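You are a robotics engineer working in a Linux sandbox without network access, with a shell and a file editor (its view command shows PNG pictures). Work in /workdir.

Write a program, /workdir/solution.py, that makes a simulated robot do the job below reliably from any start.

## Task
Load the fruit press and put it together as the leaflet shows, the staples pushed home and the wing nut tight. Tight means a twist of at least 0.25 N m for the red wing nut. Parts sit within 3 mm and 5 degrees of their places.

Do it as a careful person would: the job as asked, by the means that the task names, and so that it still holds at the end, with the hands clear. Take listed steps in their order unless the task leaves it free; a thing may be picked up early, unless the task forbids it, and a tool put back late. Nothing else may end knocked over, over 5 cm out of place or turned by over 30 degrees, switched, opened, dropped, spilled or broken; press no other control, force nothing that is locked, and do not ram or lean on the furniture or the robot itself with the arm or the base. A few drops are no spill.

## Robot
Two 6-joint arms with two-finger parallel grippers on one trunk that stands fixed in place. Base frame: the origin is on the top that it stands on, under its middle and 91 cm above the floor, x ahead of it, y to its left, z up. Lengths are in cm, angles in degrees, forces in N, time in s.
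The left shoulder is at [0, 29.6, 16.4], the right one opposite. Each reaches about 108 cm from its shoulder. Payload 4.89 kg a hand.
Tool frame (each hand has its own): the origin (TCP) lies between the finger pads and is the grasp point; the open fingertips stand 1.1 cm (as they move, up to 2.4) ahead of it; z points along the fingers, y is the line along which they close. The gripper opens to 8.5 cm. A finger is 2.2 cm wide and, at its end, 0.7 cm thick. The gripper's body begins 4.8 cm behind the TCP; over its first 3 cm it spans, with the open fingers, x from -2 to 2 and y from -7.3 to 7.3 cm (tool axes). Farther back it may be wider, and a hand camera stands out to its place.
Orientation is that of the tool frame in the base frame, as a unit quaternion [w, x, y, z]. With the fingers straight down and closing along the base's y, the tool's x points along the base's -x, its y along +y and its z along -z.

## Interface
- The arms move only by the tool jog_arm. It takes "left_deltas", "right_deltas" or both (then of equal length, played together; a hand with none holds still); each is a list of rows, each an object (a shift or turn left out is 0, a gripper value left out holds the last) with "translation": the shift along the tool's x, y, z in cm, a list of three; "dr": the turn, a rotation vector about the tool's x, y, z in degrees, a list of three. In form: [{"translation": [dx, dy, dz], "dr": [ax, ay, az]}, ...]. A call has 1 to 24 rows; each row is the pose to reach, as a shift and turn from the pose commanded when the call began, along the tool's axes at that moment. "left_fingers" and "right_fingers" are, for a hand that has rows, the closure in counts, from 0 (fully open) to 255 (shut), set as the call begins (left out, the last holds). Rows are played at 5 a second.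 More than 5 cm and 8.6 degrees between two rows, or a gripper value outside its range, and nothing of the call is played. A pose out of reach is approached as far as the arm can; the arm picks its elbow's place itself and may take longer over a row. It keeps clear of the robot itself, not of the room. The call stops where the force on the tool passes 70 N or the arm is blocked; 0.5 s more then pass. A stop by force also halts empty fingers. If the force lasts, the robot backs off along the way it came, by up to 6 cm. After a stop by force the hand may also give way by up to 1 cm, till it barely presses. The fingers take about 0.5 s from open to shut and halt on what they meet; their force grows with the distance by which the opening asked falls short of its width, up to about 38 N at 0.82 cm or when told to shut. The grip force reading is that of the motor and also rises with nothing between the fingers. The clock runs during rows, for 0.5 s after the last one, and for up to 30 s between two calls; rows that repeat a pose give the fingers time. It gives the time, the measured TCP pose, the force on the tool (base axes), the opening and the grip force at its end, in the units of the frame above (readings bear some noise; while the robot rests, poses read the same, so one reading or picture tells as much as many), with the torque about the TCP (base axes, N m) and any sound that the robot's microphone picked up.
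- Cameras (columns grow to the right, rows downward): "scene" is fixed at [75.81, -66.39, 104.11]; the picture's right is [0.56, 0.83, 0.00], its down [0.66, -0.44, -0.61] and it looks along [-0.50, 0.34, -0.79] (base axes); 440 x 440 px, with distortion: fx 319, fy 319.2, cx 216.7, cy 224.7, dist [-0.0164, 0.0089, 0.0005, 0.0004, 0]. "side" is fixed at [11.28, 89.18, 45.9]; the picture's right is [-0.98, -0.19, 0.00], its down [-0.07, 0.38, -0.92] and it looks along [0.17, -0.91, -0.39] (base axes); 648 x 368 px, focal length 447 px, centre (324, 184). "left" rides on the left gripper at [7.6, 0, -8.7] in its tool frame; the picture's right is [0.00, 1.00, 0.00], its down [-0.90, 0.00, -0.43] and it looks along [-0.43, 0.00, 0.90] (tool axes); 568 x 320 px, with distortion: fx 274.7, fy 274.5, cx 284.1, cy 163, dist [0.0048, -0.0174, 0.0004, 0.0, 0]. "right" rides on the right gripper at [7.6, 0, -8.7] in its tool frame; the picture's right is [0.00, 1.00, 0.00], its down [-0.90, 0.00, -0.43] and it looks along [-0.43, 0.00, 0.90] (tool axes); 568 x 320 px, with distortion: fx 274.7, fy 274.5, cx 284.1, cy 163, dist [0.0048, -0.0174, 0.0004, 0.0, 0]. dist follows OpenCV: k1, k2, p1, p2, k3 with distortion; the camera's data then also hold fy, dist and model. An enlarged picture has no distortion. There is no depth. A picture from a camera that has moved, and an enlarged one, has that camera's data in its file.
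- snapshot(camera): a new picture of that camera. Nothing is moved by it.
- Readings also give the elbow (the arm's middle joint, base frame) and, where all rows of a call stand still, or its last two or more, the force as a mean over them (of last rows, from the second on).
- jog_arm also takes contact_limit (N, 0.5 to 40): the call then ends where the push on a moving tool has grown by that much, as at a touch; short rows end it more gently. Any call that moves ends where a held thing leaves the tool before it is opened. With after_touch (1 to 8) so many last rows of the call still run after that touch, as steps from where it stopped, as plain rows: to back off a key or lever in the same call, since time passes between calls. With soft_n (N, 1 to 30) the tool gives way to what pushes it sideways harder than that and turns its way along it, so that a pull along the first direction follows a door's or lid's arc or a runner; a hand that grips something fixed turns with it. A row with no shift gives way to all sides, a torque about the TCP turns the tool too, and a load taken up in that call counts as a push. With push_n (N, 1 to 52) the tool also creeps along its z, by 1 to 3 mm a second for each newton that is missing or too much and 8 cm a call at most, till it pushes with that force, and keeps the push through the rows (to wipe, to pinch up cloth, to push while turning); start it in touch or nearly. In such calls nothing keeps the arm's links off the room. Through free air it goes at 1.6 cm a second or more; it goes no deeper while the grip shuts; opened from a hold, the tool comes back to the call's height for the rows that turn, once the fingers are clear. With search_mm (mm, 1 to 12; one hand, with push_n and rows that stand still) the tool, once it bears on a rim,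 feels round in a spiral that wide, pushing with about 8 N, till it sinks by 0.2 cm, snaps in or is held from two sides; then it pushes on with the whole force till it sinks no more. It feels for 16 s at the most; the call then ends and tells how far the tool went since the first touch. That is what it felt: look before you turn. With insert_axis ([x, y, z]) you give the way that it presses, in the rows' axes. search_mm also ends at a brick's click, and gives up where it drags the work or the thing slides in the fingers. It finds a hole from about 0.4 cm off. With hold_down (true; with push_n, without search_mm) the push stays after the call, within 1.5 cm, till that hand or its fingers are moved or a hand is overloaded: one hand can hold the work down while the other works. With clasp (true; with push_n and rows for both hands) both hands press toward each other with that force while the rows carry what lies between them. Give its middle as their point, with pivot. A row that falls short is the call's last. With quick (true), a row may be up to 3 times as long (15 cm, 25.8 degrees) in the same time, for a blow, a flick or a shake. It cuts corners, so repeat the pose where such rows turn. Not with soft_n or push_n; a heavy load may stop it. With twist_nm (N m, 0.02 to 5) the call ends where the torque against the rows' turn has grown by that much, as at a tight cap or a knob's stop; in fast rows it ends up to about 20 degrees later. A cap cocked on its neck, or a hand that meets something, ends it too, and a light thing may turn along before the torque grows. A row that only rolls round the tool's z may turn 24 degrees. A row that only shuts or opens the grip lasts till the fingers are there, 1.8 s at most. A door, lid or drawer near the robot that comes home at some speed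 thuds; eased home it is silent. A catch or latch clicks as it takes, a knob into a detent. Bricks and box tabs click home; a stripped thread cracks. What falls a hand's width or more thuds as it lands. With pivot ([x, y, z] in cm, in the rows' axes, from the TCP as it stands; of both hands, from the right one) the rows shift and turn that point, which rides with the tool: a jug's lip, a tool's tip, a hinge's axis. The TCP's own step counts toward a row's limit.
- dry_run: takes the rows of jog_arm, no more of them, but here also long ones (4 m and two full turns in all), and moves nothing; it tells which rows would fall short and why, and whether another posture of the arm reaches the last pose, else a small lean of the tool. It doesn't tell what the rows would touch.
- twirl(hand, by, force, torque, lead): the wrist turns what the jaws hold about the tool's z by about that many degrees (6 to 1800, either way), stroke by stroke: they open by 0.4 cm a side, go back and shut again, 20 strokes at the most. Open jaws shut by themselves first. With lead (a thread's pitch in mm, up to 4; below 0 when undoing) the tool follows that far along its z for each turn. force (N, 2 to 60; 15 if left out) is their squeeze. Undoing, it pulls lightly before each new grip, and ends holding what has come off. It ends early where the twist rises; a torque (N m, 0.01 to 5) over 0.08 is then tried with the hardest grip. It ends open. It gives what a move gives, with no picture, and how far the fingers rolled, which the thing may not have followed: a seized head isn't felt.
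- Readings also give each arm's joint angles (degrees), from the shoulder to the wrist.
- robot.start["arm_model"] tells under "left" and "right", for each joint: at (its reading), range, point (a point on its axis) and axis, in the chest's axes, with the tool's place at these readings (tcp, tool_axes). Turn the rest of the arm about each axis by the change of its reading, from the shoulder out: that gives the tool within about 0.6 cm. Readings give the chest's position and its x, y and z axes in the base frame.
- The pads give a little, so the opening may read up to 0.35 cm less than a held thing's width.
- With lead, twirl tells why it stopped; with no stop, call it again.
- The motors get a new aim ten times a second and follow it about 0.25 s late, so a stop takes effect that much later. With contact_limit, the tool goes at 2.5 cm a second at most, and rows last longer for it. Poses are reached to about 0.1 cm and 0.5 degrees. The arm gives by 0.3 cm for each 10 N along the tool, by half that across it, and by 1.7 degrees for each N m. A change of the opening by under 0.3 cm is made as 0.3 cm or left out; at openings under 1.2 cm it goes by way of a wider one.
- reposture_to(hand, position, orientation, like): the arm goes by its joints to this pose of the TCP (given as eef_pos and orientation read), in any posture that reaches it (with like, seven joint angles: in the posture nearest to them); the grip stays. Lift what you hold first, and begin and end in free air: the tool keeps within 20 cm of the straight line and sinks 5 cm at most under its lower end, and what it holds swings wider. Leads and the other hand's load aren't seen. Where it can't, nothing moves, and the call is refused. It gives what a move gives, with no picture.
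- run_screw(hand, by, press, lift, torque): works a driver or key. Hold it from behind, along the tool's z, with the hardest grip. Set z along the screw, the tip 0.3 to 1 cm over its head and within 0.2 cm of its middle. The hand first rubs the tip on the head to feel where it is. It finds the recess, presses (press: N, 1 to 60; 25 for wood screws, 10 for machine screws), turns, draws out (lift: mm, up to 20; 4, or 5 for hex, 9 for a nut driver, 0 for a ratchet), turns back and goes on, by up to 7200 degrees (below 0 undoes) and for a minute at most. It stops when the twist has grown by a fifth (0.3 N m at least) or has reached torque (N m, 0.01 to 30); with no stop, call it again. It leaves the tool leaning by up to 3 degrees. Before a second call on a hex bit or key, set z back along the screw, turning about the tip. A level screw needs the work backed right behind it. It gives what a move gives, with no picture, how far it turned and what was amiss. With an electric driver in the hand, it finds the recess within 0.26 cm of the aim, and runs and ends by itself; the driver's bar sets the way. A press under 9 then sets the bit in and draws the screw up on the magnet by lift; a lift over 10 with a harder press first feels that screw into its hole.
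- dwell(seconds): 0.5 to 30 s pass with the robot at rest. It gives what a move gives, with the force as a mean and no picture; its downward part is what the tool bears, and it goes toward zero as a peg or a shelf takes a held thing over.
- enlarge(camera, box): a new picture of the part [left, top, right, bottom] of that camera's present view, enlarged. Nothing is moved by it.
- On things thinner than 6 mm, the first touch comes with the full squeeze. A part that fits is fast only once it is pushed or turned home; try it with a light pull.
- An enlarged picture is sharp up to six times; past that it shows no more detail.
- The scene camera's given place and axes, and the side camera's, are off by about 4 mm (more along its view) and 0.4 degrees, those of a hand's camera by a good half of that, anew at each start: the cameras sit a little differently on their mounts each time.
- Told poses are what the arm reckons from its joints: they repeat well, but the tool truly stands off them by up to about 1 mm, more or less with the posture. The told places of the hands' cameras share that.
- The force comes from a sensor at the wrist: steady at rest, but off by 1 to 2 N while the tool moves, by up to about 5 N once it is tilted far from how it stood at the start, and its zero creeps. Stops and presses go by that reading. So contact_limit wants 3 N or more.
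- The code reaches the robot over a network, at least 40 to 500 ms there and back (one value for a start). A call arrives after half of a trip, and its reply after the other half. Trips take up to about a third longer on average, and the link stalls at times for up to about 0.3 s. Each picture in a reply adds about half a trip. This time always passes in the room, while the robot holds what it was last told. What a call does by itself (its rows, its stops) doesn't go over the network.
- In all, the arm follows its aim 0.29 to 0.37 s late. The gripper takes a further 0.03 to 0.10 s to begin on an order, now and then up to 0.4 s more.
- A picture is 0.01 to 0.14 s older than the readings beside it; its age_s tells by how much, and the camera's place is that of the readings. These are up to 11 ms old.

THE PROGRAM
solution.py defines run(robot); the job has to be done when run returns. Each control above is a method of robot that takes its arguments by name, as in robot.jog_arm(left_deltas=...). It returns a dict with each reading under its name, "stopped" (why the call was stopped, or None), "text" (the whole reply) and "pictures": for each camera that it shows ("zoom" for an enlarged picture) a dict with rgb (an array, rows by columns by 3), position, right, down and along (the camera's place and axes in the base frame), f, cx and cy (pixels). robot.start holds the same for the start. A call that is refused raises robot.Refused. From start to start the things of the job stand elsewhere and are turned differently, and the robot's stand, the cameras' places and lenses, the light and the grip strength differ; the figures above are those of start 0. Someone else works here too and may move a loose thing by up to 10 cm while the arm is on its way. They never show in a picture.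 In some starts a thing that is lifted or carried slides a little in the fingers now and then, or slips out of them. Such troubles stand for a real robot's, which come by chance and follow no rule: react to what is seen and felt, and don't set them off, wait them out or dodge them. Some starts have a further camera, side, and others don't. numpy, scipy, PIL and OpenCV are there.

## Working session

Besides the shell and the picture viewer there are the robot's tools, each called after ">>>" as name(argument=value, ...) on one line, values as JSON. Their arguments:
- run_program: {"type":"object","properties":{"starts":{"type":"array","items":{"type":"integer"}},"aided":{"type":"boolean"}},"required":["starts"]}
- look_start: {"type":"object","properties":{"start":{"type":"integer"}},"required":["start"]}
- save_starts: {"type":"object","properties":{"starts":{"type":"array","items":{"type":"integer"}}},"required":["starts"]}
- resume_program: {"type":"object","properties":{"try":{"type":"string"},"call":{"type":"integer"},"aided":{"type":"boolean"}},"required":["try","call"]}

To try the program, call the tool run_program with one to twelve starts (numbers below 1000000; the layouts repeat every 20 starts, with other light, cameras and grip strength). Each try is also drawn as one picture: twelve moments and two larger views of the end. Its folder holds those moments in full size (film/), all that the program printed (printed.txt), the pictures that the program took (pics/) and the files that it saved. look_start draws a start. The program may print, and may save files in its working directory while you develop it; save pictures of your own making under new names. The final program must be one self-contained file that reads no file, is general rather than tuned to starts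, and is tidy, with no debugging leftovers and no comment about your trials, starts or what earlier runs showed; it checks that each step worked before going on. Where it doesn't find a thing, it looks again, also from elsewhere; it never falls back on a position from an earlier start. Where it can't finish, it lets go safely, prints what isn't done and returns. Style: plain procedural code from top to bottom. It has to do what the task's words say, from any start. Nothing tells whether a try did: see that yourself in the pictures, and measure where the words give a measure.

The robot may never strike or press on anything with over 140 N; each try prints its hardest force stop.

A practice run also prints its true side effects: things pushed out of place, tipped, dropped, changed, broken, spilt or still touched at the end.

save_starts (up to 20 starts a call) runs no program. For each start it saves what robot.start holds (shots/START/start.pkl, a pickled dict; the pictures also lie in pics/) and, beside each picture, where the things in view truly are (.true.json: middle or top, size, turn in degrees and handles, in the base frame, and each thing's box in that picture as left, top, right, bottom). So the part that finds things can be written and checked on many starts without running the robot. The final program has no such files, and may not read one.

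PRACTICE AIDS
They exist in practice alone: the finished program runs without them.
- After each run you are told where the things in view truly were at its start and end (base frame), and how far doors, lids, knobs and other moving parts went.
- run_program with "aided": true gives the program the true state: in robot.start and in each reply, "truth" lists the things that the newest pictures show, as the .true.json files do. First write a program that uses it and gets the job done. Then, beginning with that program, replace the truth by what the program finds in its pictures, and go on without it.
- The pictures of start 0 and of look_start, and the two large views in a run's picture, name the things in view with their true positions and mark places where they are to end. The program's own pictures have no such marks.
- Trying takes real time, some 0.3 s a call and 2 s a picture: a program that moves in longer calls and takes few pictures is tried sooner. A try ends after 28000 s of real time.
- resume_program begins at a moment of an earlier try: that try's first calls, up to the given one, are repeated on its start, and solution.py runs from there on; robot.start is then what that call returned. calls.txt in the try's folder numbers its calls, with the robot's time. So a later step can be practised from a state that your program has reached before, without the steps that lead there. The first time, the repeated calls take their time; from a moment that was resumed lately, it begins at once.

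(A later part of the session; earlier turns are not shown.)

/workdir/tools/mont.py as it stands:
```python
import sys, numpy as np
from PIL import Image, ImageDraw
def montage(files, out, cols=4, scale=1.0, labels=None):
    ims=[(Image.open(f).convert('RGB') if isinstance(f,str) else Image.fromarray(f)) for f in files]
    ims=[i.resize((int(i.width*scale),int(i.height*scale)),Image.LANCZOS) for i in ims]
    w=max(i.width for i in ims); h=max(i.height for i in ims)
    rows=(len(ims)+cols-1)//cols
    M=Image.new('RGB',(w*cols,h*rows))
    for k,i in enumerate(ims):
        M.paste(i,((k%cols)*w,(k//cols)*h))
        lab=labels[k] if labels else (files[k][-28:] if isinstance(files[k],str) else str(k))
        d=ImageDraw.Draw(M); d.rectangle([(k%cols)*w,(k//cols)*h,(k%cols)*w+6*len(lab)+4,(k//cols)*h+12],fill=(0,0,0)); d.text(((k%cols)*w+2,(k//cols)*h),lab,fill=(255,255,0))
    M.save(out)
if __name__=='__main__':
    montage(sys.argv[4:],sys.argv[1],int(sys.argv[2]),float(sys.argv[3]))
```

View /workdir/v/a.png

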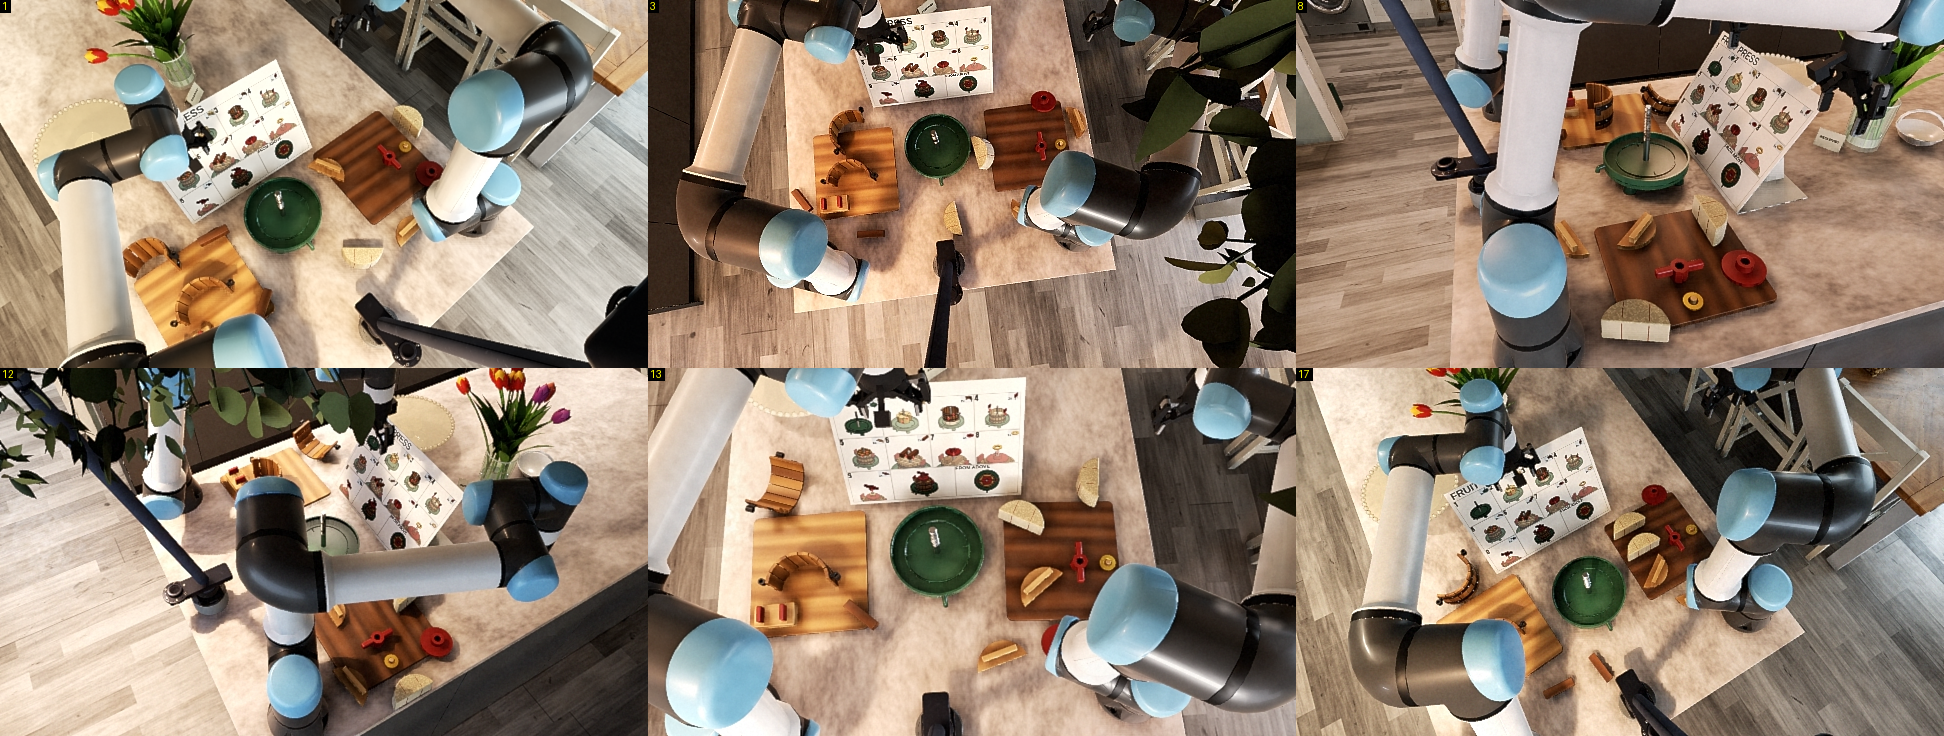

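```bash
cd /workdir; cat > tools/lib1.py <<'EOF'
import numpy as np, cv2, pickle, time
from scipy.spatial.transform import Rotation as Rot
from PIL import Image
S = {}
SIDE = {'left': -1, 'right': 1}
def note(r):
    for k, v in r.items():
        if k != 'pictures': S[k] = v
    return r
def frame(R=np.eye(3), p=(0, 0, 0)):
    T = np.eye(4); T[:3, :3] = R; T[:3, 3] = p; return T
def tr(x=0, y=0, z=0): return frame(p=(x, y, z))
def rz(a): return frame(Rot.from_euler('z', a, degrees=True).as_matrix())
def ry(a): return frame(Rot.from_euler('y', a, degrees=True).as_matrix())
def rx(a): return frame(Rot.from_euler('x', a, degrees=True).as_matrix())
inv = np.linalg.inv
DOWN = ry(180)
def down(p, yaw=0, pitch=0): return tr(*p) @ rz(yaw) @ ry(-pitch) @ DOWN
def pose(h):
    q = S[h + '_orientation']
    return frame(Rot.from_quat([q[1], q[2], q[3], q[0]]).as_matrix(), S[h + '_eef_pos'])
def ik(h, T):
    p, R = T[:3, 3], T[:3, :3]
    s = SIDE[h]; base = np.array([6, -42 * s, 16.4])
    w = p - 24.2 * R[:, 2] - base
    psi = np.arctan2(w[1], w[0]) - np.arcsin(s * 13.4 / np.hypot(w[0], w[1]))
    f = np.array([np.cos(psi), np.sin(psi), 0]); n = np.array([-f[1], f[0], 0])
    u = np.cross(R[:, 2], n); u /= np.linalg.norm(u)
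    a = w - 10 * u; r, z = a @ f, a[2]
    q4 = np.arccos((r * r + z * z - 42.5 ** 2 - 39.2 ** 2) / (2 * 42.5 * 39.2))
    q2 = np.arctan2(r, z) - np.arctan2(39.2 * np.sin(q4), 42.5 + 39.2 * np.cos(q4))
    q5 = q2 + q4 + np.pi / 2 - np.arctan2(u @ f, u[2])
    q6 = np.pi / 2 - s * np.arcsin(R[:, 2] @ n)
    q7 = -s * np.arctan2(-(u @ R[:, 1]), -(u @ R[:, 0]))
    return np.degrees([s * psi, q2, q4, q5, q6, q7])
def fk(h, q):
    s = SIDE[h]
    T = tr(6, -42 * s, 16.4) @ rz(s * q[0]) @ ry(q[1]) @ tr(z=42.5) @ ry(q[2]) @ tr(z=39.2) @ ry(-q[3]) @ tr(10, 13.4 * s, 0)
    return T @ rx(-s * (q[4] - 90)) @ tr(z=-24.2) @ rz(-s * q[5]) @ DOWN
def play(robot, h, path, fingers=None, **kw):
    for i in range(0, len(path), 20):
        B = inv(pose(h))
        rows = [{'translation': (B @ T)[:3, 3].tolist(), 'dr': Rot.from_matrix((B @ T)[:3, :3]).as_rotvec(degrees=True).tolist()} for T in path[i:i + 20]]
        a = {h + '_deltas': rows}; a.update(kw)
        if fingers is not None: a[h + '_fingers'] = int(fingers)
        r = note(robot.jog_arm(**a))
        if r['stopped']: print('stopped:', r['stopped']); return r
    return r
def line(A, B, step=4.0, turn=8.0):
    d = B[:3, 3] - A[:3, 3]; w = Rot.from_matrix(A[:3, :3].T @ B[:3, :3]).as_rotvec()
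    n = int(max(1, np.ceil(np.linalg.norm(d) / step), np.ceil(np.degrees(np.linalg.norm(w)) / turn)))
    return [frame(A[:3, :3] @ Rot.from_rotvec(w * (i + 1) / n).as_matrix(), A[:3, 3] + d * (i + 1) / n) for i in range(n)]
def go(robot, h, T, step=4.0, **kw): return play(robot, h, line(pose(h), T, step), **kw)
def swing(robot, h, T, **kw):
    q0, q1 = ik(h, pose(h)), ik(h, T)
    for n in range(1, 99):
        P = [pose(h)] + [fk(h, q0 + (q1 - q0) * (i + 1) / n) for i in range(n)]
        if all(len(line(a, b, 4.5, 8)) == 1 for a, b in zip(P, P[1:])): break
    r = play(robot, h, P[1:], **kw)
    e = inv(pose(h)) @ T
    if np.linalg.norm(e[:3, 3]) > 0.3: print('short', h, np.round(e[:3, 3], 2), np.round(q1), S[h + '_joint angles'])
    return r
CAM = frame(np.array([[0, 1, 0], [-0.9028, 0, -0.43], [-0.43, 0, 0.9028]]).T, (7.6, 0, -8.68))
def save(z, name):
    if name: pickle.dump(z, open(name + '.pkl', 'wb'))
    return z
def snap(robot, cam, name=None): return save(robot.snapshot(camera=cam)['pictures'][cam], name)
def zoom(robot, cam, box, name=None): return save(robot.enlarge(camera=cam, box=[int(b) for b in box])['pictures']['zoom'], name)
def aim(P, dist, yaw, pitch, up=8):
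    T = down((0, 0, 0), yaw, pitch); C = T @ CAM
    d = C[:3, 2] * np.cos(np.radians(up)) - C[:3, 1] * np.sin(np.radians(up))
    return tr(*(np.array(P) - dist * d - C[:3, 3])) @ T
def shot(robot, h, P, half, name):
    c = (inv(pose(h) @ CAM) @ np.r_[P, 1])[:3]
    u, v, hp = 284 + 274.7 * c[0] / c[2], 163 + 274.7 * c[1] / c[2], half * 274.7 / c[2]
    return zoom(robot, h, [max(0, u - hp * 1.775), max(0, v - hp), min(568, u + hp * 1.775), min(320, v + hp)], name)
def look(robot, h, P, dist, yaw, pitch, half, name):
    swing(robot, h, aim(P, dist, yaw, pitch))
    return shot(robot, h, P, half, name)
EOF
cat tools/lib1.py > solution.py; cat >> solution.py <<'EOF'
def run(robot):
    note(robot.start)
    t0 = time.time()
    for h in SIDE: print(np.round(inv(fk(h, ik(h, pose(h)))) @ pose(h), 3)[:3].ravel())
    swing(robot, 'left', down((36, 18, 30), 0, 0))
    swing(robot, 'right', down((36, -40, 36), 0, 0))
    P = (36, 18, 35)
    swing(robot, 'right', aim(P, 45, 90, 50))
    shot(robot, 'right', P, 9, 'g_side_open')
    swing(robot, 'left', down((36, 18, 30), -90, 0))
    shot(robot, 'right', P, 9, 'g_front_open')
    for f in (60, 120, 180, 230, 255):
        play(robot, 'left', [pose('left')] * 3, fingers=f)
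        print(f, S['left_finger_gap'], S['left_grip_force'])
        if f in (120, 255): shot(robot, 'right', P, 9, 'g_front_%d' % f)
    snap(robot, 'left', 'closed')
    swing(robot, 'right', down((40, -40, 36), 0, 0))
    print('time', time.time() - t0, S['time'])
    for name, p in (('table', (24, 12)), ('floor', (38.65, 5.2))):
        swing(robot, 'left', down((p[0], p[1], 28), -90, -0))
        if name == 'floor':
            T = down((38.65, 4.0, 20), -90, 25); go(robot, 'left', down((38.65, 10, 28), -90, 25))
            go(robot, 'left', down((38.65, 4.7, 8), -90, 25))
            r = go(robot, 'left', down((38.65, 4.7, 3), -90, 25), step=0.3, contact_limit=4)
        else:
            go(robot, 'left', down((p[0], p[1], 4), -90, 0))
            r = go(robot, 'left', down((p[0], p[1], 1), -90, 0), step=0.2, contact_limit=4)
            print(S['left_eef_pos'], S['left_contact_force'])
            go(robot, 'left', down((p[0], p[1], 4), -90, 25))
            r = go(robot, 'left', down((p[0], p[1], 1), -90, 25), step=0.2, contact_limit=4)
        print(name, r['text'][:300])
        go(robot, 'left', pose('left') @ tr(z=-15))
        go(robot, 'left', tr(z=8) @ pose('left'))
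    play(robot, 'left', [pose('left')] * 3, fingers=0)
    print('time', time.time() - t0, S['time'])
    swing(robot, 'left', down((36, 15, 36), 0, 0))
    look(robot, 'left', (5, 0, 8), 40, -135, 30, 12, 'pole1')
    look(robot, 'left', (38.65, -0.76, 8), 32, -90, 30, 12, 'pan1')
    look(robot, 'left', (38.65, -7, 4), 26, -30, 10, 2.5, 'tab1')
    look(robot, 'left', (38.65, 6, 4), 26, -30, 10, 2.5, 'tab2')
    swing(robot, 'left', down((36, 35, 36), 0, 0))
    look(robot, 'right', (5, 0, 8), 40, 135, 30, 12, 'pole2')
    look(robot, 'right', (34, -40, 2), 24, -100, 35, 3.5, 'washer')
    look(robot, 'right', (23.1, -47.3, 2), 28, -170, 10, 4.5, 'plate1')
    print('time', time.time() - t0, S['time'])
EOF
```

```text
(no output)
```

>>> run_program(starts=[0])

```text
start 0: the program ran to its end; ended at 82 s after 46 calls; force stops 0; side effects: none; picture: runs/005_start0/film.png
truly, at the start (base frame, cm): fruit press pan middle [37.4, -0.8, 9.5], turned -88.0 degrees; press basket half middle [48.0, 35.0, 5.5], turned -88.0 degrees; basket staple middle [25.4, 31.3, 4.0], turned -93.0 degrees; apple pulp bag middle [36.4, -49.4, 2.6], turned -1.0 degrees; half moon board middle [17.9, -33.1, 2.2], turned -46.0 degrees; pressing block middle [37.9, 41.2, 2.0], turned 111.0 degrees; press basket half middle [34.3, 26.3, 5.5], turned -93.0 degrees; basket staple middle [25.7, 36.3, 4.0], turned -93.0 degrees; apple pulp bag middle [35.1, -20.6, 3.8], turned -112.0 degrees; half moon board middle [17.1, -9.6, 1.4], turned -68.0 degrees; pressing block middle [13.5, 15.1, 1.2], turned -93.0 degrees; pressure plate middle [23.1, -47.3, 2.0], turned -12.0 degrees; brass thrust washer middle [34.1, -42.0, 2.2], turned -89.0 degrees; red wing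 nut middle [34.0, -35.2, 2.7], turned 1.0 degrees; fruit press leaflet middle [62.2, -1.5, 13.3], turned -92.0 degrees
truly, at the end (base frame, cm): fruit press pan middle [37.4, -0.8, 9.5], turned -88.0 degrees; press basket half middle [48.0, 35.0, 5.5], turned -88.0 degrees; basket staple middle [25.4, 31.3, 4.0], turned -93.0 degrees; apple pulp bag middle [36.4, -49.4, 2.6], turned -1.0 degrees; half moon board middle [17.9, -33.1, 2.2], turned -46.0 degrees; pressing block middle [37.9, 41.2, 2.0], turned 111.0 degrees; press basket half middle [34.3, 26.3, 5.5], turned -93.0 degrees; basket staple middle [25.7, 36.3, 4.0], turned -93.0 degrees; apple pulp bag middle [35.1, -20.6, 3.8], turned -112.0 degrees; half moon board middle [17.1, -9.6, 1.4], turned -68.0 degrees; pressing block middle [13.5, 15.1, 1.2], turned -93.0 degrees; pressure plate middle [23.1, -47.3, 2.0], turned -12.0 degrees; brass thrust washer middle [34.1, -42.0, 2.2], turned -89.0 degrees; red wing nut middle [34.0, -35.2, 2.7], turned 1.0 degrees; dark press board middle [35.5, -31.5, 1.6], turned -89.0 degrees; beech press board middle [35.2, 26.2, 1.9], turned -93.0 degrees
[ 1. -0. -0. -0.  0.  1. -0. -0. -0.  0.  1. -0.]
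[ 1. -0.  0.  0.  0.  1.  0.  0. -0. -0.  1.  0.]
60 6.51 0.1
120 4.51 0.0
180 2.51 0.1
230 0.89 0.0
255 0.0 30.4
time 45.02975296974182 23.3
stopped: stopped in row 11 (left hand): the force on the tool changed by as much as was asked; the commanded pose now lies on the row's line, as far along as the tool got
[24.02, 11.94, 2.42] [-0.3, 0.1, 1.1]
stopped: stopped in row 10 (left hand): the force on the tool changed by as much as was asked; the commanded pose now lies on the row's line, as far along as the tool got
table time: 33.8
left_eef_pos: [24.0, 12.0, 2.65]
left_orientation: [0.154, 0.692, 0.688, -0.154]
left_contact_force: [0.0, -0.6, 0.6]
left_torque: [0.12, 0.01, 0.0]
left_finger_gap: 0.0
left_grip_force: 30.2
left_joint angles: [17.5, -4.4, 0.0, 159.6, 163.1, 66.1, -71.2]
left_elbow: [2.7, 42.31, 58.81]
r
stopped: stopped in row 7 (left hand): the force on the tool changed by as much as was asked; the commanded pose now lies on the row's line, as far along as the tool got
floor time: 45.0
left_eef_pos: [38.59, 4.7, 6.67]
left_orientation: [0.155, 0.69, 0.69, -0.155]
left_contact_force: [0.3, -0.7, 1.5]
left_torque: [0.11, 0.04, 0.0]
left_finger_gap: 0.0
left_grip_force: 31.1
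left_joint angles: [21.1, 9.3, 0.0, 134.0, 152.9, 66.5, -66.9]
left_elbow: [12.21, 38.89, 58.31]
ri
time 101.11639356613159 50.4
short left [ 0.04 -0.11 -0.33] [ 32.  -8. 123. 125.  90.   2.] [31.5, -7.6, 0.0, 123.0, 125.2, 89.5, 1.2]
time 161.863751411438 82.0
```

```bash
cd /workdir; cat > tools/show.py <<'EOF'
import sys,pickle,numpy as np; sys.path.insert(0,'/workdir/tools')
from mont import montage
d=sys.argv[1]; cols=int(sys.argv[2]); gam=float(sys.argv[3]); N=sys.argv[4:]
montage([(255*(pickle.load(open(f'{d}/{n}.pkl','rb'))['rgb'][::-1,::-1]/255.)**gam).astype(np.uint8) for n in N],'/workdir/v/a.png',cols,1.0,N)
EOF
python3 tools/show.py runs/005_start0 3 0.6 g_side_open g_front_open g_front_120 g_front_255 closed pole1 pole2 pan1 tab1 tab2 washer plate1
```

```text
(no output)
```

View /workdir/v/a.png

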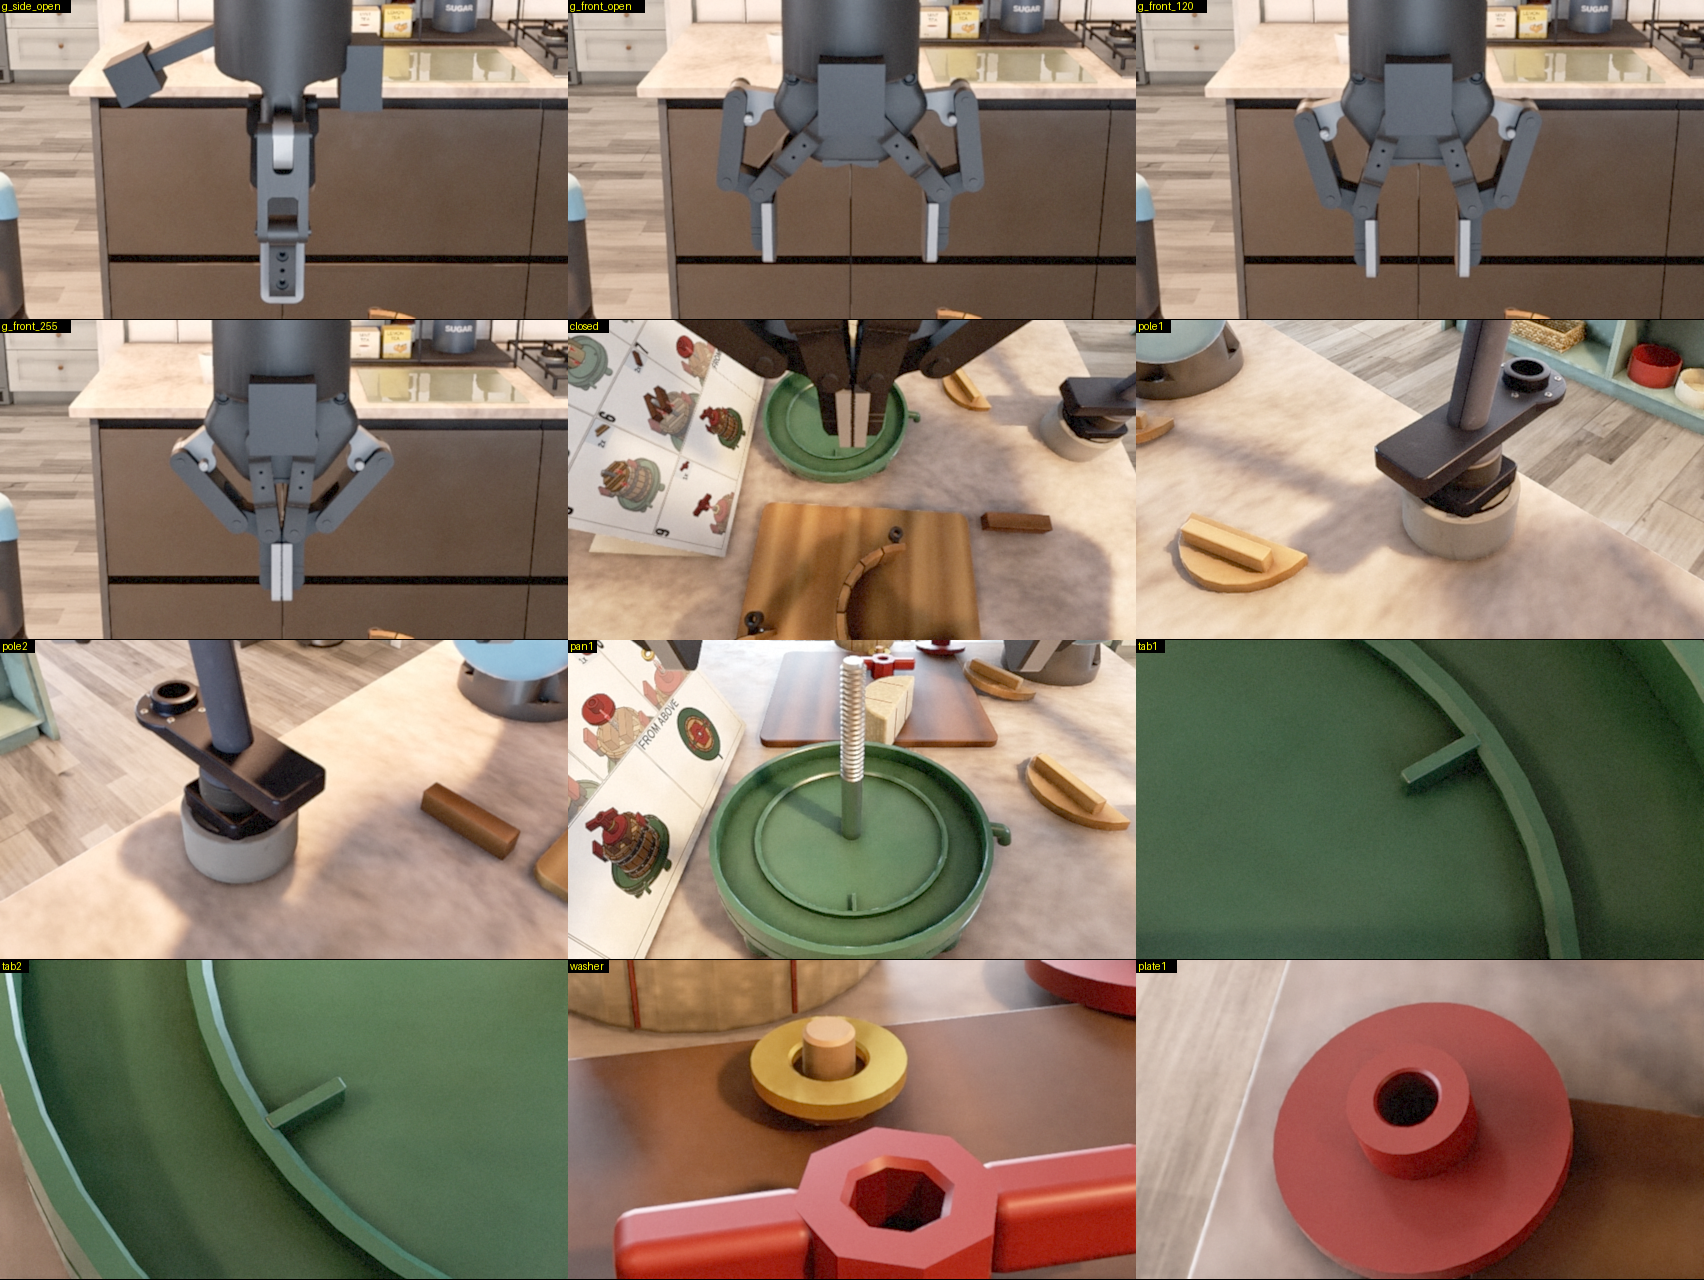

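```bash
cd /workdir
cat tools/lib1.py > solution.py; cat >> solution.py <<'EOF'
STATIONS = [((44, 30), 0, -12, 50), ((34, 0), -70, -8, 42), ((20, 14), -140, -12, 48), ((26, 38), -195, -8, 50), ((36, 0), 20, -25, 42)]
def run(robot):
    note(robot.start)
    for h in ('left', 'right'):
        s = -SIDE[h]
        o = 'left' if h == 'right' else 'right'
        swing(robot, o, down((38, -s * 45, 38), 0, 0))
        for k in (0, 4, 1, 2, 3):
            (x, y), yaw, pitch, dist = STATIONS[k]
            swing(robot, h, aim((x, s * y, 0 if y else 6), dist, s * yaw, pitch, 5))
            snap(robot, h, '%s%d' % (h, k))
            if k in (1, 2, 4): shot(robot, h, (36, 0, 7), 17, '%s%d_pan' % (h, k))
EOF
python3 - <<'EOF'
exec(open('/workdir/solution.py').read())
for (x,y),yaw,pitch,dist in STATIONS:
    T=aim((x,y,0 if y else 6),dist,yaw,pitch,5); print(np.round(T[:3,3]),np.round((T@CAM)[:3,3]),np.round(ik('left',T)))
EOF
```

```text
[42. 30. 39.] [37. 30. 49.] [ -2. -10.  90.  68.  90.  -2.]
[33.  3. 37.] [31.  9. 47.] [ 41.   0.  84.  78.  94. -28.]
[21. 15. 37.] [25. 19. 47.] [ 45. -27. 107.  81. 102. -95.]
[30. 37. 39.] [36. 35. 49.] [-27. -44. 111.  74.  85. 138.]
[42.  2. 37.] [39.  1. 48.] [25. 11. 73. 66. 73. 42.]
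```

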